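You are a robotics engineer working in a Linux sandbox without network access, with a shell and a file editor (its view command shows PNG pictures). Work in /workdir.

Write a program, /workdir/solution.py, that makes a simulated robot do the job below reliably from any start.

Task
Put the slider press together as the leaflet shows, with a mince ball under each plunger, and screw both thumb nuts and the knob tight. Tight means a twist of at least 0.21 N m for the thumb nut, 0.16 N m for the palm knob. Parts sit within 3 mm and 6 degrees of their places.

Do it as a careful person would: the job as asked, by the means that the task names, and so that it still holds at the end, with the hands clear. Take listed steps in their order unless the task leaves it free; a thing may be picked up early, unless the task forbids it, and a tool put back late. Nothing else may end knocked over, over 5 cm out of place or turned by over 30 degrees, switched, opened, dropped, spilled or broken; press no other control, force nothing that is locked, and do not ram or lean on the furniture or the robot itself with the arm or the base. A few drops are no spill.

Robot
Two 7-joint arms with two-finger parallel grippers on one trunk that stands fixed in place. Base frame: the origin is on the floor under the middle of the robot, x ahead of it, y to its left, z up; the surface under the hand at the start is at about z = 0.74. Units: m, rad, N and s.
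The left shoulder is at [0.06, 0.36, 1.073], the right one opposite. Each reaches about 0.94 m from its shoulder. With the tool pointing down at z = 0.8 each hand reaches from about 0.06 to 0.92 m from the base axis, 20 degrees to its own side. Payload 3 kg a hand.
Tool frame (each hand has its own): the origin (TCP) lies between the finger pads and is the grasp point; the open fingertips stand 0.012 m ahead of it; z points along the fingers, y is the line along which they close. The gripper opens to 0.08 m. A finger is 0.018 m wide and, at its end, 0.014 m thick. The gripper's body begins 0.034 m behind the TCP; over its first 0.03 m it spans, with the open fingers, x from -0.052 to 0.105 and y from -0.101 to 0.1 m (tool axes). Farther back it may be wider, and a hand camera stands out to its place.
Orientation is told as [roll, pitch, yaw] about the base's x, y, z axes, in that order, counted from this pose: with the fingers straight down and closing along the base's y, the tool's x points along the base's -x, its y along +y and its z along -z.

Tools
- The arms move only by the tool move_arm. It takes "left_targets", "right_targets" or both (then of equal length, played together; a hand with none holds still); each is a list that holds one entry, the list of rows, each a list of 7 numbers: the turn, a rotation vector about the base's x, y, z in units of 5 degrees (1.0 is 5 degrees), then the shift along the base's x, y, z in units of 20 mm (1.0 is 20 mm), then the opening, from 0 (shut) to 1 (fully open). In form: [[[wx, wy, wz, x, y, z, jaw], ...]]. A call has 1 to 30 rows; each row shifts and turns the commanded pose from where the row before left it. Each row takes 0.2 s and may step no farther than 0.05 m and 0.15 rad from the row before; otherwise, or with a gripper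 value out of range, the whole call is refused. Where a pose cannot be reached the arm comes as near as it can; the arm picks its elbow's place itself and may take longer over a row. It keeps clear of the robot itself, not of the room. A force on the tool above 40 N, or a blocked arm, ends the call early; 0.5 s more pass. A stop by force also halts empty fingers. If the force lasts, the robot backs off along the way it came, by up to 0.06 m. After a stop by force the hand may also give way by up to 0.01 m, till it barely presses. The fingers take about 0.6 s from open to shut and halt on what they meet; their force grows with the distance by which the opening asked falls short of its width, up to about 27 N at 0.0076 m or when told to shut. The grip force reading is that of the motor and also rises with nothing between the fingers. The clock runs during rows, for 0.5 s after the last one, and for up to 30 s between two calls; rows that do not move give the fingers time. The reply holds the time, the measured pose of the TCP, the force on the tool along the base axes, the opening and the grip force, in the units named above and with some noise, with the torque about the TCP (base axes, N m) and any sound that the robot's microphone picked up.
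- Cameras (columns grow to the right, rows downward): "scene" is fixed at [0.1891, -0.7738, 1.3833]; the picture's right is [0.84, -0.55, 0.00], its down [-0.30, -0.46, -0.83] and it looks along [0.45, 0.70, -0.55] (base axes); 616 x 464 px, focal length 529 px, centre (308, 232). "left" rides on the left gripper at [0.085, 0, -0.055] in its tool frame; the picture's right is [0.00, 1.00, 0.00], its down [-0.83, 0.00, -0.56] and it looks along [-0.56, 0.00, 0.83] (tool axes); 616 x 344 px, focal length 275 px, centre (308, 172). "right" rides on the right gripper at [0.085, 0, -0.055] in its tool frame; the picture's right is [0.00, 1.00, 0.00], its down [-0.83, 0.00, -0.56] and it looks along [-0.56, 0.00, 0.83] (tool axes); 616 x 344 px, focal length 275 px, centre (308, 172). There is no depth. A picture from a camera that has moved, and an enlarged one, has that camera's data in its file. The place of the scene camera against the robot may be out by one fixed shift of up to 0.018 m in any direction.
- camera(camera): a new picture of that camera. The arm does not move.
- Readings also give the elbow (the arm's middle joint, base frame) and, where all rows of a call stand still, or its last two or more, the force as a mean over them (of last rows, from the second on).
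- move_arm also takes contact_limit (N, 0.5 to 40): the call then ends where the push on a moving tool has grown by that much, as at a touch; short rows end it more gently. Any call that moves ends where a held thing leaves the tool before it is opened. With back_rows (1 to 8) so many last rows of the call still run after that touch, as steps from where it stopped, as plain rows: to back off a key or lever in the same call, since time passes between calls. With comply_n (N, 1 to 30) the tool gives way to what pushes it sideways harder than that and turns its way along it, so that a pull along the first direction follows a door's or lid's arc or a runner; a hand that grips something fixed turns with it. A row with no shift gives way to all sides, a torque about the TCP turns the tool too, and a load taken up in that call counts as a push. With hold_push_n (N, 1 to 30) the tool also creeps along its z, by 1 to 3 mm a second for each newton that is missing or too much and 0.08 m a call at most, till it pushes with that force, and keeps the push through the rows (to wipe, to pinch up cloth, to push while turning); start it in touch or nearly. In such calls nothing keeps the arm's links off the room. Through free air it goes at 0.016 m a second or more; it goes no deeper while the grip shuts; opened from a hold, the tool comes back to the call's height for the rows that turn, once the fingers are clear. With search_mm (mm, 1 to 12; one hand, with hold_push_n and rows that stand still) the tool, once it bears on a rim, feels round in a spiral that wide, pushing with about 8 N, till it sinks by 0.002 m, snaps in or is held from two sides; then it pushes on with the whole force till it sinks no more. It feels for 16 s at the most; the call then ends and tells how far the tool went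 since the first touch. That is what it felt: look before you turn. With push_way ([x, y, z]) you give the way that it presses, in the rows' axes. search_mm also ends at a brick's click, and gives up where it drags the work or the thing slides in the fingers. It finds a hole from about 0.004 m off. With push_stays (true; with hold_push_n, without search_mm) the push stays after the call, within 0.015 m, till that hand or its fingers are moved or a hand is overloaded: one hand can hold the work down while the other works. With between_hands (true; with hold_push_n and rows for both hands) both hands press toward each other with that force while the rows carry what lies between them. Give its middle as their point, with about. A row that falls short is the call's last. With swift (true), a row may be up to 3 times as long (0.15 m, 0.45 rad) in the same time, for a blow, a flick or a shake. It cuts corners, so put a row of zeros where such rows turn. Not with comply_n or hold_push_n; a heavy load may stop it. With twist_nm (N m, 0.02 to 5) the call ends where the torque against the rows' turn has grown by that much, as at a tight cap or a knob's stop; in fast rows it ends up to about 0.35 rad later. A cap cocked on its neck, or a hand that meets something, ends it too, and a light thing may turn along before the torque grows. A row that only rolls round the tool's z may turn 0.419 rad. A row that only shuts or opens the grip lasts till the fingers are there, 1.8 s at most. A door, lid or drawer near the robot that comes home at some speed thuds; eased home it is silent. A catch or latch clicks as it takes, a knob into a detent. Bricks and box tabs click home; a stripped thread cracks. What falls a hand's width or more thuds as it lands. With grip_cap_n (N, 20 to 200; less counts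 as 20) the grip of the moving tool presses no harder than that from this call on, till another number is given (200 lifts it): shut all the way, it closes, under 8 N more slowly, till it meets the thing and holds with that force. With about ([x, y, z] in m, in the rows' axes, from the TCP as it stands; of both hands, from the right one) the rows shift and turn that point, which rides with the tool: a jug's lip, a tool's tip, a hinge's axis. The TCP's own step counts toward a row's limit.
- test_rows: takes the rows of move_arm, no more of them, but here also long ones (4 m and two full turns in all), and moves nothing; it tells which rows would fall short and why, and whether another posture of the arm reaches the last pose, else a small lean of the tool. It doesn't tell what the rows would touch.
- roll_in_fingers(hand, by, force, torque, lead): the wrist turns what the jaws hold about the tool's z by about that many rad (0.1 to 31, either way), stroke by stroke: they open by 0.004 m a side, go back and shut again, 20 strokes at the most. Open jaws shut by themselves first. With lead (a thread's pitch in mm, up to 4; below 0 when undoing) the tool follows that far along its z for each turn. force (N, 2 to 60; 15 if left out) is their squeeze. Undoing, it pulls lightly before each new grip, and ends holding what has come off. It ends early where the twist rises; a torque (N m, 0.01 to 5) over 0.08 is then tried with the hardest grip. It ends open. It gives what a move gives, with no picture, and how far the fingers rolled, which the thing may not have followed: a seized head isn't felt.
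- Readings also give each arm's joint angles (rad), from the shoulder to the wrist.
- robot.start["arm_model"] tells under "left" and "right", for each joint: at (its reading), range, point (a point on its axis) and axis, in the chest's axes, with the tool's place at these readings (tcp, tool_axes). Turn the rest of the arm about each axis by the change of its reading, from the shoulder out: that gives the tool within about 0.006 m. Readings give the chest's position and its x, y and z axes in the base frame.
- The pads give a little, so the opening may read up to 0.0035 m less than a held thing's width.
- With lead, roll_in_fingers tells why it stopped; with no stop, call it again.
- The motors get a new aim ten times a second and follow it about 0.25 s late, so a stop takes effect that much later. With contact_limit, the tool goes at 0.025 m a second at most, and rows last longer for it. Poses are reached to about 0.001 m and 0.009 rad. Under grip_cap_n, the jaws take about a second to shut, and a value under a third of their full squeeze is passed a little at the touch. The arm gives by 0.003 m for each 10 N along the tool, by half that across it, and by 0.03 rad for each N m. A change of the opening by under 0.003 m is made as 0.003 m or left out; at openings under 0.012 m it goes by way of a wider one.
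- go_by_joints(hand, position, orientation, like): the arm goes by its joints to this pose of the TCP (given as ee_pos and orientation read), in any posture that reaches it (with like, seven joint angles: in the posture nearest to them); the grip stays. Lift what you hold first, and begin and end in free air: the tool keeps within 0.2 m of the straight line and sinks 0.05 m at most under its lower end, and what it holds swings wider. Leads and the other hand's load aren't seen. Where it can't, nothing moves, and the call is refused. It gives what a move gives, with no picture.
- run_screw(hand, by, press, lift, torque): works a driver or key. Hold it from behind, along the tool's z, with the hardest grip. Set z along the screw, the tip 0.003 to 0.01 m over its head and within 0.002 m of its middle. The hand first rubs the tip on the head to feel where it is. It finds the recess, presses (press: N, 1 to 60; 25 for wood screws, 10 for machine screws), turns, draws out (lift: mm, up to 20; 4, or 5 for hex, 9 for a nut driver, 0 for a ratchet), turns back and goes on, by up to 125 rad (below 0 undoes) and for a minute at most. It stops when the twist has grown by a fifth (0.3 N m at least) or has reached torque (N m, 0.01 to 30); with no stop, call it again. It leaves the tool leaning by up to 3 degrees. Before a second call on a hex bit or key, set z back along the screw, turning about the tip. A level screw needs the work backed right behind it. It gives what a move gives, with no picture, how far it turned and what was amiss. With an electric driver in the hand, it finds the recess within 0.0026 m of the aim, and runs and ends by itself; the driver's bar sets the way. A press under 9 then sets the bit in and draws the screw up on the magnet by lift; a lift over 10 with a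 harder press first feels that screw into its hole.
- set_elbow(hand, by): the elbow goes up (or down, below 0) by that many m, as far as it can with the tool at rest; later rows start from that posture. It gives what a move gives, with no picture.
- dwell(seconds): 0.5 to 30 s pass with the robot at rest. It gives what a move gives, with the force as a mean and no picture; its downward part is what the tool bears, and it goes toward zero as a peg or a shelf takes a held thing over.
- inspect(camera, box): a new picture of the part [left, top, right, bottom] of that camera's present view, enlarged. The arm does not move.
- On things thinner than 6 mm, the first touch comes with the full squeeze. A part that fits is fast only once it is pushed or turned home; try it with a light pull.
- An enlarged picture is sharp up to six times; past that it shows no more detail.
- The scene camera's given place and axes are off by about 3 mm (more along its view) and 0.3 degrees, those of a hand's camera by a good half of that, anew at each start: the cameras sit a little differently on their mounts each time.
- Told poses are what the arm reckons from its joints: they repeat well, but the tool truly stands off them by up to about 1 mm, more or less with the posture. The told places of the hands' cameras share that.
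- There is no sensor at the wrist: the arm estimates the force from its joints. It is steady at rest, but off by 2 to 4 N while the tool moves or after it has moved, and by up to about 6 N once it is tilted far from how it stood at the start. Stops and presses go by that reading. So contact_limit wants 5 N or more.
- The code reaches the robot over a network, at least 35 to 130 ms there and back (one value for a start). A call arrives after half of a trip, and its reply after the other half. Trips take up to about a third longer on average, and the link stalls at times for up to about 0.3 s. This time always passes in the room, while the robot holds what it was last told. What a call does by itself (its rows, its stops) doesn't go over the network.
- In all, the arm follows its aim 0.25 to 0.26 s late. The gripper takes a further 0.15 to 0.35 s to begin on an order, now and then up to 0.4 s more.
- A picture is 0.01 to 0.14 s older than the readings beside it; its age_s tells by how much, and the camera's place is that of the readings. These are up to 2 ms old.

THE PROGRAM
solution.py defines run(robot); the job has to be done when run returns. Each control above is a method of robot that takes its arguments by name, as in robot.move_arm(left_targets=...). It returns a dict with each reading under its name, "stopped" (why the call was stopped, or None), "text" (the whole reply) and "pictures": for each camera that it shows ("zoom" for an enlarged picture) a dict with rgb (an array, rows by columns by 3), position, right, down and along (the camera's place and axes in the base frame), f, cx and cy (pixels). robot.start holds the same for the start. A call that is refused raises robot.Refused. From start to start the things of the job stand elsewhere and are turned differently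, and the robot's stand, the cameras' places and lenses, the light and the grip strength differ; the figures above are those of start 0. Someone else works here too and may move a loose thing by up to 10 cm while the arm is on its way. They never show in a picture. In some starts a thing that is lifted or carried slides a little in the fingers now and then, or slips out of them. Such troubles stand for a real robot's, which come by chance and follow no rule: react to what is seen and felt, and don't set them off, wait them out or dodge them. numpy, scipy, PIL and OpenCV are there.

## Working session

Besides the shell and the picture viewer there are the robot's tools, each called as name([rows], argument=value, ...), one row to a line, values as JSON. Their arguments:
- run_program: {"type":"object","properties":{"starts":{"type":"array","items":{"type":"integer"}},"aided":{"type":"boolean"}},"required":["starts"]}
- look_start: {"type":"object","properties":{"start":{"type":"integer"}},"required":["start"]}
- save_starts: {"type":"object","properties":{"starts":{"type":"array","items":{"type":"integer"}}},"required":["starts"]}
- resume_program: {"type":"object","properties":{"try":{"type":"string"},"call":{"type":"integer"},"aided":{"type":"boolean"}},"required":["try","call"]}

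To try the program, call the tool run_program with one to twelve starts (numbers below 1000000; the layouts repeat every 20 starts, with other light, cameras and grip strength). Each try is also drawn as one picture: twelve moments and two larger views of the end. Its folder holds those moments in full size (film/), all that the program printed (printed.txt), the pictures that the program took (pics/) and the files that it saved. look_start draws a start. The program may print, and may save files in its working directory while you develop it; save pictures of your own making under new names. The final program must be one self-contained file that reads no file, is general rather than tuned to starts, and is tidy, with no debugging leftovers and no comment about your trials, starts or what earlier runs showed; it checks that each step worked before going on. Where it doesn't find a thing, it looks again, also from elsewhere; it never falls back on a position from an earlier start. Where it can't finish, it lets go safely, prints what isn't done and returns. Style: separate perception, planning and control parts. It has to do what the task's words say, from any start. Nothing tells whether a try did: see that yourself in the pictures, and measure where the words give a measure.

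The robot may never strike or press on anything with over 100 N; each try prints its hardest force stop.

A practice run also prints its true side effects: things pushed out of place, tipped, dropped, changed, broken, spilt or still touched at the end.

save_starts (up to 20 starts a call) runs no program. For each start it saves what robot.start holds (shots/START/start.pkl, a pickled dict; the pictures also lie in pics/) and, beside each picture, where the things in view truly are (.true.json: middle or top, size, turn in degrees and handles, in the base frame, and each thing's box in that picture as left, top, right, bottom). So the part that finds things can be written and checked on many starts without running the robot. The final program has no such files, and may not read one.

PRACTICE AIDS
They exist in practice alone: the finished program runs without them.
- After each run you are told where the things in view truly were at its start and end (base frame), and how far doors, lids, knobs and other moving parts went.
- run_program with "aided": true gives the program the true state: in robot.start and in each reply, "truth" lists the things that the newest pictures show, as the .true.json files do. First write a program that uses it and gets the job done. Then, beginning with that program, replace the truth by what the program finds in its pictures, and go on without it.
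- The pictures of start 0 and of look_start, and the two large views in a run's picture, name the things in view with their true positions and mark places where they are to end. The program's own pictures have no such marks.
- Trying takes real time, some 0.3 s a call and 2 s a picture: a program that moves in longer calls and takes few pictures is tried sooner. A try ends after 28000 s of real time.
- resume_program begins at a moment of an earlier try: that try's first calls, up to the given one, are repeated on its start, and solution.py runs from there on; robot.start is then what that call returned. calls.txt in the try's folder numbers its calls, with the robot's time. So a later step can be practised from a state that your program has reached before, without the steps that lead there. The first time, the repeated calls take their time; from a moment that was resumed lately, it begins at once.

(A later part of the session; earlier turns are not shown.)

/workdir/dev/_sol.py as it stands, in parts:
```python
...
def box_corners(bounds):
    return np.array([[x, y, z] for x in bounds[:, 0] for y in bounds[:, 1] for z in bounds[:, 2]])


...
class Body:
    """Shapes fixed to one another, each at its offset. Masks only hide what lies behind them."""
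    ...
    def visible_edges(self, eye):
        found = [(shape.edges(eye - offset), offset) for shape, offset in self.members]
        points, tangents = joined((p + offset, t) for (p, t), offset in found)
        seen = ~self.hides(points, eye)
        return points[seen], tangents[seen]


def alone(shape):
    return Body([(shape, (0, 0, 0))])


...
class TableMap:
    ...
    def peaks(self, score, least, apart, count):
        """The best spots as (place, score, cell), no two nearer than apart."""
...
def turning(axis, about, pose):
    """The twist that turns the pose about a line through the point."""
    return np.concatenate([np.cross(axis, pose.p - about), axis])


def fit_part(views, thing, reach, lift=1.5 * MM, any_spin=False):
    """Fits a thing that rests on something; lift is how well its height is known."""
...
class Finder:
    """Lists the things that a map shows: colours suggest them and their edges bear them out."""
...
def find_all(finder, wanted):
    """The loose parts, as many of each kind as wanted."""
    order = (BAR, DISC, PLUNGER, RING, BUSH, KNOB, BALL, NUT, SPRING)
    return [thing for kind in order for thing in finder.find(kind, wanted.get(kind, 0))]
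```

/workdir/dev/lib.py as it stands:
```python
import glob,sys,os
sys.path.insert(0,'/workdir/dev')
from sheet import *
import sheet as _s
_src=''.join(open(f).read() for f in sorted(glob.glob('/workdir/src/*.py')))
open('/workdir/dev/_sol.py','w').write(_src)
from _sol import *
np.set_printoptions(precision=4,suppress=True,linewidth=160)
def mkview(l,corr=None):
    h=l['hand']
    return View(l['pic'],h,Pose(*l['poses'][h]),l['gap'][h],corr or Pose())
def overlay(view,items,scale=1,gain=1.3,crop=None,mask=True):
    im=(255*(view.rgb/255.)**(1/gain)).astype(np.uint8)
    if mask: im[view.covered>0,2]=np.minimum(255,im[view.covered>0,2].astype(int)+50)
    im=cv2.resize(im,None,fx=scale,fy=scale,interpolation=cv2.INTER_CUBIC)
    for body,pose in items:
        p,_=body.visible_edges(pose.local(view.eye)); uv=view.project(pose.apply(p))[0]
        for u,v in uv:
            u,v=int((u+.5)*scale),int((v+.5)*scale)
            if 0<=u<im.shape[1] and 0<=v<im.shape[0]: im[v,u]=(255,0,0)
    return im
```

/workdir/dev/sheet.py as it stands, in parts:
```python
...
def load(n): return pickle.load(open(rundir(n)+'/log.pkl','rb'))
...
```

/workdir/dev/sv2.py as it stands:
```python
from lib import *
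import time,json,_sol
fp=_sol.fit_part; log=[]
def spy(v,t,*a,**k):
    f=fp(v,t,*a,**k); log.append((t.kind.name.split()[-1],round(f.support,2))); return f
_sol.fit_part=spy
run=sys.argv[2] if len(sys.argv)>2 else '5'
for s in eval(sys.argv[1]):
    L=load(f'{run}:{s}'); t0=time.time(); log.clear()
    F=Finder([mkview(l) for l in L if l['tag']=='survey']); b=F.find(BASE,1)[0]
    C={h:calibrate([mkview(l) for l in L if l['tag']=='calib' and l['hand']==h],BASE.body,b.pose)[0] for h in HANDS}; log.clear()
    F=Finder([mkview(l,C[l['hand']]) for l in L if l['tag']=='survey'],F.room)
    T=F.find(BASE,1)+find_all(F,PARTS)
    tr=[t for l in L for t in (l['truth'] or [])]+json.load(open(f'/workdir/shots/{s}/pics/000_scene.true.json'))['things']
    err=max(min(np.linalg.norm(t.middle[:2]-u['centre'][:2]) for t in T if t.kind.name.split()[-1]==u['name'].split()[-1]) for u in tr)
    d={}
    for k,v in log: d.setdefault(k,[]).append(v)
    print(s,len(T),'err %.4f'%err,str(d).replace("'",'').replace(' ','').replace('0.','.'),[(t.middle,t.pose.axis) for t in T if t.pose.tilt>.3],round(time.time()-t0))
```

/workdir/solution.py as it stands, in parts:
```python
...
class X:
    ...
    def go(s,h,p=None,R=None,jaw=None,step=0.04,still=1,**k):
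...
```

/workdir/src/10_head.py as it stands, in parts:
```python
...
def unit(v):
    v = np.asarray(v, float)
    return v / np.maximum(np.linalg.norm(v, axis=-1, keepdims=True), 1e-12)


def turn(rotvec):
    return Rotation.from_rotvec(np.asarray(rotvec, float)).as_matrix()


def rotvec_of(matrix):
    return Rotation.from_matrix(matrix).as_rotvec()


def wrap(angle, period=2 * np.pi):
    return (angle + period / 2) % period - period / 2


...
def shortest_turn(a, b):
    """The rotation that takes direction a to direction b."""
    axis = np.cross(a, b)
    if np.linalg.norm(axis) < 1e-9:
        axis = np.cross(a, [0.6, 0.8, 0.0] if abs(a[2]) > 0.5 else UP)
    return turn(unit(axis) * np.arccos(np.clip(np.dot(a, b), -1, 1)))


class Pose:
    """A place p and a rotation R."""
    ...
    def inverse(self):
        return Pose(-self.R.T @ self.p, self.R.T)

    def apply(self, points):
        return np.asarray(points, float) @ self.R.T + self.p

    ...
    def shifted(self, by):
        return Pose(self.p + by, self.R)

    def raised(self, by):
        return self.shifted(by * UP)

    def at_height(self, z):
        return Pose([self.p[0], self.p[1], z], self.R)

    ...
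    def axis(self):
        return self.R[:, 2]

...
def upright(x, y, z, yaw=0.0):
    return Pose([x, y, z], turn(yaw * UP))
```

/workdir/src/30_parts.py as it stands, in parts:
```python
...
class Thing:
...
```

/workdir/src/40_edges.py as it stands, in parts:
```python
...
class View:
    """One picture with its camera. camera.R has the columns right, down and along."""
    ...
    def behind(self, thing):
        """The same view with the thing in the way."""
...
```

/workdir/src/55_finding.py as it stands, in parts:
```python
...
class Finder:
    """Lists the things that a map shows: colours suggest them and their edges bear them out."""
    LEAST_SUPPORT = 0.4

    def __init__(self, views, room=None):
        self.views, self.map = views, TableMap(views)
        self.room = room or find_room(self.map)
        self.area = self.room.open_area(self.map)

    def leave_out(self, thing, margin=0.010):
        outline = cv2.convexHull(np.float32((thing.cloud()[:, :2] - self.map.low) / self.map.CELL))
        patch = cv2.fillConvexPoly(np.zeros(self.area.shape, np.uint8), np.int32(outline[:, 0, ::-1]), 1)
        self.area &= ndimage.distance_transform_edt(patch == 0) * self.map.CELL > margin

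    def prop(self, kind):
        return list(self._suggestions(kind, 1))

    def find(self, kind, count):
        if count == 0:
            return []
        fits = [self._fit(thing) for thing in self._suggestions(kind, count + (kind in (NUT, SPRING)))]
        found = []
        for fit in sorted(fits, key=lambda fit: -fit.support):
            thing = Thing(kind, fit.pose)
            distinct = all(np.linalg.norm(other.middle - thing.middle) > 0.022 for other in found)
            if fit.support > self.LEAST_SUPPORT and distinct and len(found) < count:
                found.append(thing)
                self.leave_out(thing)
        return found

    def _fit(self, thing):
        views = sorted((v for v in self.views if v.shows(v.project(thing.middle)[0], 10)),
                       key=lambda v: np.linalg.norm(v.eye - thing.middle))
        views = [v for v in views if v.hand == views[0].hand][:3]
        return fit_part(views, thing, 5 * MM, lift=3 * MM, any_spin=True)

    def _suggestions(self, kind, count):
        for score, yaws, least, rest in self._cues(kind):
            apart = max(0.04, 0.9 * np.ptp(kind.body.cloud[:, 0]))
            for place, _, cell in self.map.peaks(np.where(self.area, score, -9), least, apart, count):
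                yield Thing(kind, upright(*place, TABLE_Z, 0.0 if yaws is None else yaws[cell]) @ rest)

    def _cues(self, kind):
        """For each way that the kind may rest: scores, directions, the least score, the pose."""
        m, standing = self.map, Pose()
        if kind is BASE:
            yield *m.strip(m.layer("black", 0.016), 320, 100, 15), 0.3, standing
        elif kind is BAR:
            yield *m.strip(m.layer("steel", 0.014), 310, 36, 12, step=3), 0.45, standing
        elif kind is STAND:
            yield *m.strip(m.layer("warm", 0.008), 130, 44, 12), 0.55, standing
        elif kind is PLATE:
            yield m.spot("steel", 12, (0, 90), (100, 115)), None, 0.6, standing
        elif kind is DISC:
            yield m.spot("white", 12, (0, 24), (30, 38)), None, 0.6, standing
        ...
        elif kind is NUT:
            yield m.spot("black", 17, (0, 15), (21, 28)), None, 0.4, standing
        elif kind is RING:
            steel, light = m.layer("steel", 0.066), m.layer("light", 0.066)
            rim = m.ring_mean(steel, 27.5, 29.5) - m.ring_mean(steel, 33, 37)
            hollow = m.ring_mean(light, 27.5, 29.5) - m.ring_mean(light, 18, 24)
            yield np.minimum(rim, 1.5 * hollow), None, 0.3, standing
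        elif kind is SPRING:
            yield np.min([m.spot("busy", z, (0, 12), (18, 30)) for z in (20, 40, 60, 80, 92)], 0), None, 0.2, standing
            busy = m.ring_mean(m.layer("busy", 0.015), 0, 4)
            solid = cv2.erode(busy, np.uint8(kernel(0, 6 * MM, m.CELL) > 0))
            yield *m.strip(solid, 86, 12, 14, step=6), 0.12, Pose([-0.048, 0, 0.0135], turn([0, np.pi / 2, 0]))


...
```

```bash
cd /workdir; cat > src/60_planning.py <<'E'


# ======================================================================================
# Planning: where the parts go, how a hand can stand, and the way from pose to pose
# ======================================================================================

TOOL_DOWN = np.diag([-1.0, 1.0, -1.0])
FULL_OPENING = 0.08


@dataclass(eq=False)
class Place:
    """Where a part's foot belongs on the base, and the height at which it first meets its guide."""
    kind: Kind
    x: float
    foot: float
    mouth: float

    def pose(self, base, height=None):
        return base @ Pose([self.x, 0, self.foot if height is None else height])


def leaflet_steps():
    """The leaflet's steps in their order, each with its places."""
    seats, posts = [k * SEAT_PITCH for k in (0, -1, 1)], [-POST_X, POST_X]
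    steps = [(DISC, seats, 18, 21), (RING, seats, 16, 30), (BALL, seats, 30, 82), (PLUNGER, seats, 71, 82),
             (SPRING, posts, 16, 155), (BAR, [0], 114, 155), (BUSH, posts, 116.3, 155),
             (NUT, posts, 136, 155), (KNOB, [0], 126.5, 138.5)]
    return [[Place(kind, x, foot * MM, mouth * MM) for x in xs] for kind, xs, foot, mouth in steps]


def tool_axes(yaw, lean=0.0):
    """Fingers down, turned by yaw; a lean above 0 lifts the camera's side of the hand."""
    return turn(yaw * UP) @ turn([0, lean, 0]) @ TOOL_DOWN


def tool_yaw(tool):
    return np.arctan2(-tool.R[0, 1], tool.R[1, 1])


def hand_boxes(gap):
    """The hand as boxes (low corner, high corner) in the tool's frame; the fingers come first."""
    g = gap / 2 / MM
    fingers = [[(-9, g, -8), (9, g + 14, 12)], [(-11, g, -36), (11, g + 27, -8)]]
    fingers += [[(a[0], -b[1], a[2]), (b[0], -a[1], b[2])] for a, b in fingers]
    return MM * np.array(fingers + [[(-31, -102, -105), (31, 102, -34)], [(-52, -18, -82), (-28, 18, -43)],
                                    [(28, -8, -80), (80, 8, -48)], [(69, -24, -85), (113, 24, -45)],
                                    [(-45, -34, -165), (45, 90, -108)], [(-34, -45, -165), (34, 45, -108)]])


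def box_distance(points, boxes):
    """The least distance from the points to the boxes; below 0 where one lies inside."""
    if len(points) == 0:
        return 1.0
    out = np.maximum(boxes[:, 0] - points[:, None], points[:, None] - boxes[:, 1])
    return float(np.min(np.linalg.norm(np.maximum(out, 0), axis=2) + np.minimum(out.max(2), 0)))


class Reach:
    """What an arm's lengths and its last joint allow."""
    WRIST_BACK, WRIST_ASIDE, LONGEST, SHORTEST = 0.2104, 0.088, 0.712, 0.215

    def __init__(self, hand):
        self.side = 1 if hand == "left" else -1
        self.shoulder = np.array([0.06, 0.36 * self.side, 1.073])

    def wrist(self, tool):
        back = tool.p - self.WRIST_BACK * tool.axis
        way = self.shoulder - back
        return back + self.WRIST_ASIDE * unit(way - tool.axis * (way @ tool.axis))

    def bearing(self, point):
        return np.arctan2(*(point - self.shoulder)[1::-1])

    def twist(self, tool):
        """The tool's yaw from the arm's own plane, counted up towards the nearer joint stop."""
        return wrap(self.side * (tool_yaw(tool) - self.bearing(tool.p)) + 45 * DEG) - 45 * DEG

    def slack(self, tool):
        """Above 0 where the pose is in reach, in m of the arm's stretch."""
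        stretch = np.linalg.norm(self.wrist(tool) - self.shoulder)
        twist = self.twist(tool)
        return min(self.LONGEST - stretch, stretch - self.SHORTEST, 100 * DEG - twist, twist + 170 * DEG)


class Obstacles:
    """Everything that a hand and its load have to keep clear of."""

    def __init__(self, room, things):
        self.room = room
        clouds = [thing.cloud() for thing in things]
        if room.leaflet is not None:
            up, along = np.meshgrid(np.linspace(0, 1, 22), np.linspace(-0.5, 0.5, 30))
            board = np.stack([LEAFLET_BACK * up, LEAFLET_WIDTH * along, LEAFLET_HEIGHT * up], -1)
            clouds.append(room.leaflet.apply(board.reshape(-1, 3) - [0.004, 0, 0]))
        self.points = np.vstack([np.zeros((0, 3))] + clouds)

    def near(self, point, radius):
        return self.points[np.sum((self.points[:, :2] - point[:2]) ** 2, 1) < radius ** 2]

    def hand_clearance(self, reach, tool, gap):
        boxes = hand_boxes(gap)
        local = tool.local(self.near(tool.p, 0.25))
        local = local[(local[:, 2] < 0.05) & (np.abs(local[:, :2]).max(1) < 0.15)]
        corners = tool.apply(np.vstack([box_corners(box) for box in boxes[4:]]))
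        x, y, z = self.room.table.local(corners).T
        walls = min(self.room.half[0] - x.max(), self.room.half[1] - y.max(), self.room.half[1] + y.min()) + 0.02
        return min(box_distance(local, boxes), walls, z.min(), self._forearm_clearance(reach, tool))

    def _forearm_clearance(self, reach, tool):
        wrist = reach.wrist(tool)
        spine = np.vstack([tool.p - reach.WRIST_BACK * tool.axis, np.linspace(wrist, reach.shoulder + 0.2 * UP, 8)[:4]])
        high = self.points[self.points[:, 2] > spine[:, 2].min() - 0.12]
        return np.linalg.norm(high[:, None] - spine, axis=2).min(initial=1.0) - 0.07

    def load_clearance(self, thing):
        cloud = thing.kind.body.cloud
        local = thing.pose.local(self.near(thing.pose.p, np.abs(cloud).max() + 0.06))
        return box_distance(local, np.array([[np.minimum(cloud.min(0), 0), cloud.max(0)]]))


def best_stance(reach, obstacles, tools, gap):
    """Of the tool's poses, the one with the most room round it and the easiest for the arm.

    Returns the pose and its merit, which is above 0 where the pose will do.
    """
    best, best_merit = None, -1.0
    for tool in tools:
        slack = min(reach.slack(tool), reach.slack(tool.raised(0.04)))
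        if slack > 0:
            clearance = min(obstacles.hand_clearance(reach, tool, gap), 0.015)
            ease = 1 - 0.1 * abs(reach.twist(tool)) - 0.6 * np.arccos(-tool.axis[2]) - 0.3 * max(0, 1 - slack / 0.03)
            merit = clearance * ease if clearance > 0 else clearance
            if merit > best_merit:
                best, best_merit = tool, merit
    return best, best_merit


def between(reach, a, b, step):
    """Poses from a to b, the wrist turning the way that its joint allows."""
    sweep = reach.side * (reach.twist(b) - reach.twist(a)) + wrap(reach.bearing(b.p) - reach.bearing(a.p))
    tilt = rotvec_of(turn(-sweep * UP) @ b.R @ a.R.T)
    angle = abs(sweep) + np.linalg.norm(tilt)
    count = int(max(np.linalg.norm(b.p - a.p) / step, angle / (3.5 * step))) + 1
    return [Pose(a.p + s * (b.p - a.p), turn(s * sweep * UP) @ turn(s * tilt) @ a.R)
            for s in np.arange(1, count + 1) / count]


def route(reach, obstacles, start, goal, gap, load=None):
    """Corners of a way up, across and down: the lowest that keeps clear, else the clearest."""

    def room_along(corners):
        room = 1.0
        for a, b in zip(corners[1:-2], corners[2:-1]):
            for tool in between(reach, a, b, 0.02):
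                room = min(room, obstacles.hand_clearance(reach, tool, gap), 0.02 + 3 * reach.slack(tool))
                if load is not None:
                    room = min(room, obstacles.load_clearance(load.carried(tool)))
                if room < best_room:
                    return room
        return room

    lowest = max(start.p[2], goal.p[2])
    halfway = between(reach, start, goal, 0.02)
    halfway = halfway[len(halfway) // 2]
    best, best_room = None, -np.inf
    for rise, aside in sorted(((r, a) for r in np.arange(0, 0.27, 0.03) for a in (0, -0.08, -0.16, 0.08)),
                              key=lambda way: way[0] + 1.5 * abs(way[1])):
        across = [start] + [halfway.shifted([aside, 0, 0])] * (aside != 0) + [goal]
        corners = [start] + [pose.at_height(lowest + rise) for pose in across] + [goal]
        room = room_along(corners)
        if room > best_room + 1e-3:
            best, best_room = corners, room
        if best_room > 0.012:
            break
    return best[1:]
E
```

```text
(no output)
```

```bash
cd /workdir; python3 - <<'E'
p='src/55_finding.py'; s=open(p).read()
i=s.index('    def prop(self'); j=s.index('    def _fit(')
s=s[:i]+'''    def prop(self, kind):
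        return [thing for cue in self._cues(kind) for thing in self._suggestions(kind, cue, 1)]

    def find(self, kind, count):
        doubtful = kind in (NUT, SPRING)
        found = []
        for cue in self._cues(kind) if count else ():
            fits = [self._fit(thing) for thing in self._suggestions(kind, cue, count - len(found) + 2 * doubtful)]
            for fit in sorted(fits, key=lambda fit: -fit.support)[:count - len(found)]:
                if fit.support > (0.43 if doubtful else 0.25):
                    found.append(Thing(kind, fit.pose))
                    self.leave_out(found[-1])
            if len(found) == count:
                break
        return found

'''+s[j:]
i=s.index('    def _suggestions'); j=s.index('    def _cues(')
s=s[:i]+'''    def _suggestions(self, kind, cue, count):
        score, yaws, least, rest = cue
        apart = max(0.04, 0.9 * np.ptp(kind.body.cloud[:, 0]))
        return [Thing(kind, upright(*place, TABLE_Z, 0.0 if yaws is None else yaws[cell]) @ rest)
                for place, _, cell in self.map.peaks(np.where(self.area, score, -9), least, apart, count)]

'''+s[j:]
s=s.replace("    LEAST_SUPPORT = 0.4\n","").replace("0), None, 0.2, standing","0), None, 0.26, standing").replace("320, 100, 15), 0.3","320, 100, 15, step=3), 0.3")
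open(p,'w').write(s)
E
cat > src/70_control.py <<'E'


# ======================================================================================
# Control: one arm, its fingers and its camera
# ======================================================================================

class Mishap(Exception):
    """A step went otherwise than planned; the job takes stock and goes on."""


class Link:
    """The robot, with its newest readings."""

    def __init__(self, robot):
        self.robot, self.readings = robot, robot.start

    def call(self, name, **arguments):
        try:
            reply = getattr(self.robot, name)(**arguments)
        except self.robot.Refused as refusal:
            raise Mishap(f"{name} was refused: {refusal}") from refusal
        if "left_ee_pos" in reply or "right_ee_pos" in reply:
            self.readings = {**self.readings, **reply}
        return reply


def rows_along(start, poses, jaw):
    """move_arm's rows from start through the poses."""
    return [[*map(float, rotvec_of(b.R @ a.R.T) / (5 * DEG)), *map(float, (b.p - a.p) / 0.02), float(jaw)]
            for a, b in zip([start] + poses, poses)]


class Arm:
    MOST_ROWS = 30

    def __init__(self, link, hand):
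        self.link, self.hand, self.reach = link, hand, Reach(hand)
        self.jaw, self.correction, self.load = 1.0, Pose(), None
        picture = link.robot.start["pictures"][hand]
        self.mount = self.tool.inverse() @ View(picture, hand, self.tool, self.gap, Pose()).camera
        self.focal, self.size = picture["f"], np.array(picture["rgb"].shape[1::-1])

    def reading(self, name):
        return self.link.readings[f"{self.hand}_{name}"]

    @property
    def tool(self):
        return Pose(self.reading("ee_pos"), Rotation.from_euler("xyz", self.reading("orientation")).as_matrix() @ TOOL_DOWN)

    @property
    def gap(self):
        return self.reading("finger_gap")

    @property
    def force(self):
        return np.array(self.reading("ft_force"))

    def rows_through(self, corners, step):
        poses, start = [], self.tool
        for a, b in zip([start] + corners, corners):
            if np.linalg.norm(b.p - a.p) + np.linalg.norm(b.R - a.R) > 1e-5:
                poses += between(self.reach, a, b, step)
        return rows_along(start, poses or [start], self.jaw)

    def play(self, rows, **options):
        """Runs the rows; returns why they were stopped, or None."""
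        for first in range(0, len(rows), self.MOST_ROWS):
            targets = {f"{self.hand}_targets": [rows[first:first + self.MOST_ROWS]]}
            stopped = self.link.call("move_arm", **targets, **options).get("stopped")
            if stopped:
                return stopped
        return None

    def move(self, *corners, step=0.036, opening=None):
        if opening is not None:
            self.jaw = min(opening / FULL_OPENING, 1.0)
        stopped = self.play(self.rows_through(list(corners), step))
        if stopped:
            raise Mishap(f"the {self.hand} arm was stopped: {stopped}")

    def settle(self, pose, within=0.25 * MM):
        """Comes to the pose as exactly as the arm can."""
        for _ in range(3):
            tool = self.tool
            if np.linalg.norm(tool.p - pose.p) + 0.08 * np.linalg.norm(rotvec_of(tool.R @ pose.R.T)) < within:
                break
            self.move(pose, step=0.015)

    def feel(self, pose, limit=6.0, step=0.005):
        """Moves slowly to the pose; tells whether something stopped it."""
        return self.play(self.rows_through([pose], step), contact_limit=limit) is not None

    def can_follow(self, corners):
        rows = self.rows_through(corners, 0.036)
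        rows = rows if len(rows) <= self.MOST_ROWS else self.rows_through(corners, 0.036 * len(rows) / 22)
        return "every row is in reach" in self.link.call("test_rows", **{f"{self.hand}_targets": [rows]})["text"]

    def set_fingers(self, opening, **options):
        self.jaw = min(opening / FULL_OPENING, 1.0)
        self.play([[0.0] * 6 + [self.jaw]], **options)

    def _view(self, picture):
        return View(picture, self.hand, self.tool, self.gap, self.correction)

    def glance(self):
        return self._view(self.link.call("camera", camera=self.hand)["pictures"][self.hand])

    def close_up(self, points, margin=0.006):
        """An enlarged picture that takes in the points."""
        local = (self.tool @ self.mount).local(points)
        depths = np.maximum(local[:, 2:], 0.02)
        pixels = np.clip(self.size / 2 + self.focal * local[:, :2] / depths, 0, self.size)
        extent = np.ptp(pixels, axis=0) + 2 * self.focal * margin / depths.mean()
        box = self.size * np.clip(np.max(extent / self.size), 1 / 6, 1)
        corner = np.clip((pixels.min(0) + pixels.max(0) - box) / 2, 0, self.size - box)
        if box[0] > 0.9 * self.size[0]:
            return self.glance()
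        reply = self.link.call("inspect", camera=self.hand, box=[int(v) for v in (*corner, *(corner + box))])
        return self._view(reply["pictures"]["zoom"])

    def aimed_at(self, point, distance, axes):
        """The tool's pose with these axes at which the camera looks at the point."""
        return Pose(point - axes @ (self.mount.p + distance * self.mount.axis), axes)


def move_both(arms, poses):
    """Moves both arms at once, each straight to its pose."""
    rows = [arm.rows_through([pose], 0.04) for arm, pose in zip(arms, poses)]
    count = max(map(len, rows))
    rows = [own + [[0.0] * 6 + [arm.jaw]] * (count - len(own)) for arm, own in zip(arms, rows)]
    for first in range(0, count, Arm.MOST_ROWS):
        targets = {f"{arm.hand}_targets": [own[first:first + Arm.MOST_ROWS]] for arm, own in zip(arms, rows)}
        stopped = arms[0].link.call("move_arm", **targets).get("stopped")
        if stopped:
            raise Mishap(f"the arms were stopped: {stopped}")
E
python3 dev/sv2.py "[1,4,8]"; tail -5 runs/004_start0/calls.txt | cut -c1-300
```

```text
1 21 err 0.0034 {base:[.9],bar:[.81],disc:[.75,.86,.81],plunger:[.77,.71,.83],ring:[.73,.63,.55],bush:[.73,.8],knob:[.63],ball:[.73,.65,.74],nut:[.83,.77,.2],spring:[.73,.69,.43,.5]} [(array([ 0.6918, -0.3626,  0.7542]), array([ 0.9994,  0.0323, -0.0119]))] 14
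4 21 err 0.0016 {base:[.89],bar:[.95],disc:[.83,.7,.71],plunger:[.66,.73,.73],ring:[.6,.49,.77],bush:[.75,.86],knob:[.39],ball:[.82,.82,.8],nut:[.94,.97],spring:[.72,.74]} [] 13
8 21 err 0.0023 {base:[.59],bar:[.67],disc:[.78,.77,.73],plunger:[.73,.76,.78],ring:[.56,.58,.56],bush:[.78,.76],knob:[.87],ball:[.78,.52,.84],nut:[.85,.73,.28],spring:[.54,.5]} [] 13
121 234.8 s inspect
122 234.9 s camera
123 237.2 s move_arm
124 237.3 s inspect
125 237.4 s inspect
```

```bash
cd /workdir; cat > src/58_measuring.py <<'E'


@dataclass
class Load:
    """A part in the fingers: its pose in the tool's frame, and how the camera saw it there."""
    kind: Kind
    grip: Pose
    gap: float
    seen: Pose = None

    def carried(self, tool):
        return Thing(self.kind, tool @ self.grip)

    def tool_for(self, pose):
        return pose @ self.grip.inverse()


def fit_held(view, kind, grip):
    """The fit of a held part, with its pose in the tool's frame."""
    tool = view.tool
    pose = tool @ grip
    sight = unit(Thing(kind, pose).middle - view.eye)
    across = tool.R[:, 1]
    twists = [[*np.cross(across, sight), 0, 0, 0], [*across, 0, 0, 0], [*sight, 0, 0, 0],
              turning(across, tool.p, pose), turning(tool.R[:, 0], tool.p, pose)]
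    spreads = [0.05, 0.05, 3 * MM, 5 * DEG, 1 * DEG]
    if kind is SPRING:
        twists.append(turning(pose.axis, pose.p, pose))
        spreads.append(0.3)
    fit = fit_body([view], kind.body, pose, twists, spreads, reach=5 * MM)
    return Fit(tool.inverse() @ fit.pose, fit.support, fit.count)


def solid_members(thing, base):
    """The thing's shapes at their offsets on the base, for hiding what lies behind them."""
    offset = base.local(thing.pose.p)
    return [(getattr(shape, "envelope", shape), offset + own) for shape, own in thing.kind.body.members]


def fit_on_press(views, members, masks, base, with_yaw=False, reach=4 * MM):
    """Where the base would stand, going by these shapes on it alone."""
    twists = np.eye(6)[[0, 1, 2, 5] if with_yaw else [0, 1, 2]]
    spreads = [0.05, 0.05, 1.5 * MM, 2 * DEG][:len(twists)]
    return fit_body(views, Body(members, masks), base, twists, spreads, reach)
E
cat > src/80_job.py <<'E'


# ======================================================================================
# The job
# ======================================================================================

YAWS = np.arange(-180, 180, 7.5) * DEG


class Bench:
    """What is known of the table, and the looks that keep it up to date."""

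    def __init__(self, arms):
        self.arms = arms
        self.room, self.base = None, None
        self.props, self.loose, self.done = [], [], []

    def fitted(self):
        return [Thing(place.kind, place.pose(self.base)) for place in self.done]

    def obstacles(self, without=None):
        things = [Thing(BASE, self.base)] + self.props + self.loose + self.fitted()
        return Obstacles(self.room, [thing for thing in things if thing is not without])

    def rest_pose(self, arm):
        return Pose([0.40, 0.40 * arm.reach.side, 1.10], tool_axes(0))

    def sweep(self):
        """Pictures of the whole table from both hands."""
        axes, views = tool_axes(0, 10 * DEG), []
        for sides, xs in (((0.36, -0.12), (0.55, 0.40, 0.26)), ((0.12, -0.42), (0.26, 0.40, 0.55))):
            for x in xs:
                move_both(self.arms, [arm.aimed_at(np.array([x, y, 1.16]), 0, axes) for arm, y in zip(self.arms, sides)])
                views += [arm.glance() for arm in self.arms]
        move_both(self.arms, [self.rest_pose(arm) for arm in self.arms])
        return views

    def calibrate(self, arm):
        centre, views = self.base.apply(BASE_TOP * UP), []
        for yaw, lean, distance in ((-55, 0, 0.29), (0, 0, 0.29), (55, 0, 0.29), (0, 25, 0.29), (0, 0, 0.42)):
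            arm.move(arm.aimed_at(centre, distance, tool_axes(yaw * DEG, lean * DEG)))
            views.append(arm.close_up(self.base.apply(box_corners(np.array([[-0.12, -0.05, 0], [0.12, 0.05, 0.02]])))))
        arm.correction, fit = calibrate(views, BASE.body, self.base)
        self.base = fit.pose
        arm.move(self.rest_pose(arm))

    def survey(self):
        views = self.sweep()
        first = self.room is None
        finder = Finder(views, self.room)
        self.room = finder.room
        bases = finder.find(BASE, 1)
        if not bases:
            raise Mishap("the base was not found")
        self.base = bases[0].pose
        if first:
            for arm in self.arms:
                self.calibrate(arm)
            for view in views:
                view.camera = view.told @ self.arms[HANDS.index(view.hand)].correction
            finder = Finder(views, self.room)
            finder.leave_out(Thing(BASE, self.base))
        self.props = finder.prop(PLATE) + finder.prop(STAND)
        self.loose = find_all(finder, {kind: count - sum(place.kind is kind for place in self.done)
                                       for kind, count in PARTS.items()})


class Job:
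    def __init__(self, robot):
        self.link = Link(robot)
        self.arms = [Arm(self.link, hand) for hand in HANDS]
        self.bench = Bench(self.arms)

    def travel(self, arm, goal, without=None, opening=None):
        for other in self.arms:
            rest = self.bench.rest_pose(other)
            if other is not arm and goal is not None and np.linalg.norm(other.tool.p - rest.p) > 0.02:
                other.move(*route(other.reach, self.bench.obstacles(), other.tool, rest, other.gap))
        gap = arm.gap if opening is None else max(opening, arm.gap)
        arm.move(*route(arm.reach, self.bench.obstacles(without), arm.tool, goal, gap, arm.load), opening=opening)

    @staticmethod
    def opening_for(kind):
        return min(kind.width + 0.016, FULL_OPENING)

    @staticmethod
    def stances(kind, pose, leans=(0.0,)):
        yaws = YAWS if kind.round else [pose.yaw, pose.yaw + np.pi]
        return [Pose(pose.p + kind.hold * UP, tool_axes(yaw, lean)) for lean in leans for yaw in yaws]

    def final_foot(self, place):
        """The height of the part's foot when the fingers let it go."""
        return {BALL: place.mouth + 13.5 * MM - BALL.hold, SPRING: place.mouth - 31 * MM - SPRING.hold,
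                NUT: place.mouth, KNOB: place.mouth}.get(place.kind, place.foot)

    def choose(self, place):
        bench, kind, options = self.bench, place.kind, []
        end = place.pose(bench.base, self.final_foot(place))
        for arm in self.arms:
            _, at_place = best_stance(arm.reach, bench.obstacles(), self.stances(kind, end), kind.width + 0.008)
            for thing in bench.loose:
                if thing.kind is kind and thing.pose.tilt < 0.3:
                    tool, merit = best_stance(arm.reach, bench.obstacles(thing), self.stances(kind, thing.pose),
                                              self.opening_for(kind))
                    options.append((min(merit, 3 * at_place), arm, thing, tool))
        merit, arm, thing, tool = max(options, key=lambda option: option[0], default=(-1, None, None, None))
        if merit <= 0:
            raise Mishap(f"no hand can take a {kind.name} to its place")
        return arm, thing, tool

    def take(self, arm, thing, tool):
        kind = thing.kind
        hold = tool.p - thing.pose.p
        hover = tool.raised(max(kind.body.cloud[:, 2].max() - kind.hold, 0) + 0.05)
        self.travel(arm, hover, opening=self.opening_for(kind))
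        views = [arm.close_up(thing.cloud(), margin=0.015)]
        fit = fit_part(views, thing, 8 * MM, any_spin=True)
        if fit.support < 0.4:
            raise Mishap(f"the {kind.name} is no longer where it was")
        for reach in (None, 4 * MM):
            if reach:
                views.append(arm.close_up(thing.cloud()))
                fit = fit_part(views, thing, reach)
            thing.pose = fit.pose
            yaw = tool_yaw(tool) if kind.round else tool_yaw(tool) + wrap(fit.pose.yaw - tool_yaw(tool), np.pi)
            tool = Pose(fit.pose.p + hold, turn((yaw - tool_yaw(tool)) * UP) @ tool.R)
            if reach is None:
                arm.move(tool.at_height(hover.p[2] - 0.025))
                if arm.feel(tool):
                    raise Mishap(f"the fingers met something beside the {kind.name}")
            else:
                arm.settle(tool, within=0.4 * MM)
        arm.set_fingers(0.038 if kind is BALL else 0.0)
        if abs(arm.gap - kind.width) > 0.004:
            raise Mishap(f"the fingers did not close on the {kind.name}")
        grip = arm.tool.inverse() @ thing.pose
        grip.p[1] = 0
        arm.load = Load(kind, grip, arm.gap)
        self.bench.loose.remove(thing)
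        arm.move(arm.tool.raised(0.03), step=0.015)
        arm.load.seen = fit_held(arm.close_up(arm.load.carried(arm.tool).cloud()), kind, grip).pose

    def check_hold(self, arm):
        load = arm.load
        if abs(arm.gap - load.gap) > 0.003:
            raise Mishap(f"the {load.kind.name} slipped out")
        fit = fit_held(arm.close_up(load.carried(arm.tool).cloud()), load.kind, load.seen)

    def locate_place(self, arm, place, tool):
        """Measures the place from close by. Returns the base's pose as that tells it."""
        bench, kind = self.bench, place.kind
        base = bench.base
        masks = [member for thing in bench.fitted() for member in solid_members(thing, base)]
        if kind in (DISC, RING, BAR):
            members = BASE.body.members
            extent = [[place.x - 0.05, -0.05, 0.016], [place.x + 0.05, 0.05, 0.02]] if kind is not BAR else [[-0.16, -0.05, 0], [0.16, 0.05, 0.1]]
        elif kind in (BALL, PLUNGER):
            members = [(RING.body.members[0][0], (place.x, 0, BASE_TOP))]
            extent = [[place.x - 0.03, -0.03, 0.05], [place.x + 0.03, 0.03, 0.082]]
        elif kind is KNOB:
            members = [(BAR.body.members[1][0], (0, 0, place.foot))]
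            extent = [[-0.015, -0.015, place.foot], [0.015, 0.015, place.mouth]]
        else:
            members = [(POST, (place.x, 0, BASE_TOP))]
            extent = [[place.x - 0.015, -0.015, 0.11], [place.x + 0.015, 0.015, place.mouth]]
        masks = [m for m in masks if not any(m[0] is s and np.linalg.norm(m[1] - o) < 0.01 for s, o in members)]
        aside = 0.035 * tool.R[:, 1] * (kind not in (DISC, RING, BALL, PLUNGER))
        spots = [tool.shifted(aside), tool.shifted(-aside)] if aside.any() else [tool.raised(0.04), tool]
        self.travel(arm, spots[0])
        views = []
        for spot in spots:
            arm.settle(spot, within=3 * MM)
            views.append(arm.close_up(base.apply(box_corners(np.array(extent)))).behind(arm.load.carried(arm.tool)))
        fit = fit_on_press(views, members, masks, base, with_yaw=kind in (DISC, RING, BAR), reach=5 * MM)
        if fit.support < 0.3:
            raise Mishap(f"the place for the {kind.name} is not where it was")
        return fit.pose

    def put(self, arm, place):
        bench, load, kind = self.bench, arm.load, place.kind
        end = place.pose(bench.base, self.final_foot(place))
        stance, _ = best_stance(arm.reach, bench.obstacles(), self.stances(kind, end), kind.width + 0.008)

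        def tool_at(base, height):
            part = (stance @ load.grip).R
            if kind.round:
                axes = shortest_turn(part[:, 2], UP) @ part
            else:
                axes = upright(0, 0, 0, base.yaw + np.round((Pose(R=part).yaw - base.yaw) / np.pi) * np.pi).R
            return load.tool_for(Pose(place.pose(base, height).p, axes))

        base = self.locate_place(arm, place, tool_at(bench.base, place.mouth + 0.022))
        self.check_hold(arm)
        arm.settle(tool_at(base, place.mouth + 0.005))
        stopped = arm.feel(tool_at(base, self.final_foot(place) - (1 * MM if kind in (NUT, KNOB) else 0)))
        if kind in (NUT, KNOB):
            self.screw(arm, place, base)
        arm.set_fingers(kind.width + 0.008)
        arm.load = None
        bench.done.append(place)
        arm.move(arm.tool.raised(0.05), step=0.02)
        self.inspect(arm, place, base)

    def screw(self, arm, place, base):
        for _ in range(5):
            reply = self.link.call("roll_in_fingers", hand=arm.hand, by=31, force=15,
                                   torque=0.27 if place.kind is NUT else 0.21, lead=1.25 if place.kind is NUT else 1.0)
            if reply.get("stopped"):
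                break

    def inspect(self, arm, place, base):
        thing = Thing(place.kind, place.pose(base))
        view = arm.close_up(thing.cloud())

    def run(self):
        self.bench.survey()
        for step in leaflet_steps():
            for place in step:
                for attempt in range(3):
                    try:
                        arm, thing, tool = self.choose(place)
                        self.take(arm, thing, tool)
                        self.put(arm, place)
                        break
                    except Mishap as mishap:
                        print("MISHAP", mishap)
                        if any(arm.load for arm in self.arms):
                            return
                        for arm in self.arms:
                            arm.move(arm.tool.at_height(max(arm.tool.p[2], 1.0)), opening=0.08 if arm.gap < 0.01 else None)
                        self.bench.survey()
                else:
                    return
        self.travel(arm, self.bench.rest_pose(arm))


def run(robot):
    Job(robot).run()
E
cat > dev/trace.py <<'E'


# ---- dev tracing (not part of the final program) ----
import pickle, traceback
np.set_printoptions(precision=1, suppress=True, linewidth=200)
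_T = dict(n=0, clock=0, views=[], fits=[])
_log = open('trace.txt', 'w')
def T(*a): print('[%d %.0f]' % (_T['n'], _T['clock']), *a, file=_log, flush=True)
def _mm(v): return np.asarray(v) / MM
_call = Link.call
def _spy_call(self, name, **k):
    r = _call(self, name, **k); _T['n'] += 1; _T['clock'] = r.get('clock', _T['clock'])
    h = k.get('hand') or ('left' if 'left_targets' in k else 'right')
    if name == 'move_arm' and (r.get('stopped') or len(k) > 1 and 'left_targets' not in k or 'contact_limit' in k or (len(k[h + '_targets'][0]) == 1 and not any(k[h + '_targets'][0][0][:6]))) or name in ('roll_in_fingers', 'dwell'):
        T('   ', name[:4], h[0], 'z%.1f' % (r[h + '_ee_pos'][2] / MM - 740), 'F', np.array(r[h + '_ft_force']), 'Tz%.2f' % r[h + '_ft_torque'][2], 'gap%.1f gf%.0f' % (r[h + '_finger_gap'] / MM, r[h + '_grasp_force']), r.get('stopped') or '', *[l for l in r['text'].split('\n') if not l.startswith(('left', 'right', 'clock', 'chest', 'stopped', 'Stopped'))][:4 * (name != 'move_arm' or 'sound' in r['text'].lower())])
    elif name == 'move_arm' and 'sound' in r['text'].lower():
        T('    SOUND', [l for l in r['text'].split('\n') if 'sound' in l.lower()])
    return r
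Link.call = _spy_call
_fb = fit_body
def fit_body(views, body, pose, *a, **k):
    f = _fb(views, body, pose, *a, **k)
    if _T.get('on'):
        name = next((q.name for q in PARTS if q.body is body), 'press')
        v = views[-1]; Rt = v.tool.R
        T('    fit#%d' % len(_T['fits']), name, 'sup%.2f n%d' % (f.support, f.count), 'd_tool', _mm((f.pose.p - pose.p) @ Rt), 'rot', rotvec_of(f.pose.R @ pose.R.T) @ Rt / DEG)
        _T['fits'].append(dict(name=name, call=_T['n'], start=(pose.p, pose.R), end=(f.pose.p, f.pose.R), views=[_keep(v) for v in views],
                               pts=[f.pose.apply(body.visible_edges(f.pose.local(v.eye))[0]).astype(np.float32) for v in views]))
    return f
def _keep(v):
    for i, (r, _) in enumerate(_T['views']):
        if r is v.rgb: return i
    _T['views'].append((v.rgb, dict(jpg=cv2.imencode('.jpg', v.rgb, [cv2.IMWRITE_JPEG_QUALITY, 95])[1], cam=(v.camera.p, v.camera.R), f=v.f, centre=v.centre, tool=(v.tool.p, v.tool.R), hand=v.hand, cov=np.packbits(v.covered), call=_T['n'])))
    return len(_T['views']) - 1
def _wrap(cls, name, before=None, after=None):
    old = getattr(cls, name)
    def new(self, *a, **k):
        if before: before(self, *a, **k)
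        r = old(self, *a, **k)
        if after: after(self, r, *a, **k)
        return r
    setattr(cls, name, new)
def _sv(b, r, *a, **k):
    _T['on'] = True
    T('survey base', _mm(b.base.p), '%.1f' % (b.base.yaw / DEG), {k.name.split()[-1]: sum(t.kind is k for t in b.loose) for k in PARTS})
_wrap(Bench, 'survey', lambda b, *a, **k: _T.update(on=False), _sv)
_wrap(Job, 'take', lambda j, arm, t, tool, *a, **k: T('TAKE', t.kind.name, arm.hand, _mm(t.pose.p), 'yaw%.0f' % (tool_yaw(tool) / DEG)))
_wrap(Job, 'put', lambda j, arm, p, *a, **k: T('PUT', p.kind.name, p.x))
_wrap(Arm, 'settle', None, lambda a, r, pose, within=0: within < 2 * MM and T('    settle', _mm(a.tool.p - pose.p), rotvec_of(a.tool.R @ pose.R.T) / DEG, 'yaw%.0f' % (tool_yaw(pose) / DEG)))
_wrap(Arm, 'feel', None, lambda a, r, pose, *x, **k: T('    feel', r, _mm(a.tool.p - pose.p)))
_init = Mishap.__init__
def _mis(self, *a): T('MISHAP', *a); _init(self, *a)
Mishap.__init__ = _mis
_run = run
def run(robot):
    try: _run(robot)
    except Exception: T(traceback.format_exc()); print('CRASH', traceback.format_exc()[-300:])
    finally:
        T('END'); pickle.dump(dict(views=[v for _, v in _T['views']], fits=_T['fits']), open('fits.pkl', 'wb'))
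E
cat > dev/build.sh <<'E'
#!/bin/bash
cd /workdir; cat src/*.py dev/trace.py "$@" > solution.py; python3 -c "import ast;ast.parse(open('solution.py').read())" && wc -l solution.py
E
chmod +x dev/build.sh; dev/build.sh
```

```text
1519 solution.py
```

run_program(starts=[0])

```text
start 0: the program ran to its end; ended at 922 s after 562 calls; force stops 0; side effects: none; picture: runs/006_start0/film.png
truly, at the start (base frame, m): press base middle [0.583, -0.089, 0.817], turned -89.0 degrees; lifter disc middle [0.37, -0.113, 0.746], turned -137.0 degrees; mould ring middle [0.701, -0.091, 0.773], turned 113.0 degrees; mince ball middle [0.393, -0.319, 0.76], turned -161.0 degrees; plunger middle [0.638, 0.255, 0.761], turned -70.0 degrees; lifter disc middle [0.408, 0.423, 0.746], turned 173.0 degrees; mould ring middle [0.614, 0.141, 0.773], turned -178.0 degrees; mince ball middle [0.571, -0.452, 0.766], turned -55.0 degrees; plunger middle [0.687, 0.111, 0.761], turned 86.0 degrees; lifter disc middle [0.423, 0.311, 0.746], turned 36.0 degrees; mould ring middle [0.754, 0.254, 0.773], turned -163.0 degrees; mince ball middle [0.708, -0.216, 0.76], turned 104.0 degrees; plunger middle [0.665, 0.379, 0.761], turned -107.0 degrees; press bar middle [0.452, -0.042, 0.753], turned -86.0 degrees; press spring middle [0.759, -0.438, 0.789], turned -14.0 degrees; guide bush middle [0.47, -0.262, 0.75], turned -72.0 degrees
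truly, at the end (base frame, m): press base middle [0.582, -0.089, 0.817], turned -90.0 degrees; mould ring middle [0.582, -0.09, 0.791], turned 121.0 degrees; mince ball middle [0.393, -0.319, 0.76], turned -161.0 degrees; plunger middle [0.583, -0.17, 0.831], turned -116.0 degrees; mould ring middle [0.583, -0.17, 0.791], turned -157.0 degrees; plunger middle [0.582, -0.091, 0.831], turned 72.0 degrees; mould ring middle [0.582, -0.009, 0.791], turned 145.0 degrees; plunger middle [0.582, -0.01, 0.79], turned 179.0 degrees; press bar middle [0.582, -0.089, 0.869], turned -90.0 degrees; press spring middle [0.584, -0.223, 0.807], turned 8.0 degrees; guide bush middle [0.582, -0.224, 0.868], turned -72.0 degrees; press spring middle [0.58, 0.044, 0.807], turned -158.0 degrees; thumb nut middle [0.583, -0.224, 0.887], turned -8.0 degrees; palm knob middle [0.325, -0.087, 0.759], turned -89.0 degrees; mince plate middle [0.505, -0.443, 0.747], turned 91.0 degrees; peg holder middle [0.651, -0.385, 0.758], turned -80.0 degrees
MISHAP no hand can take a press bar to its place
MISHAP no hand can take a press bar to its place
```

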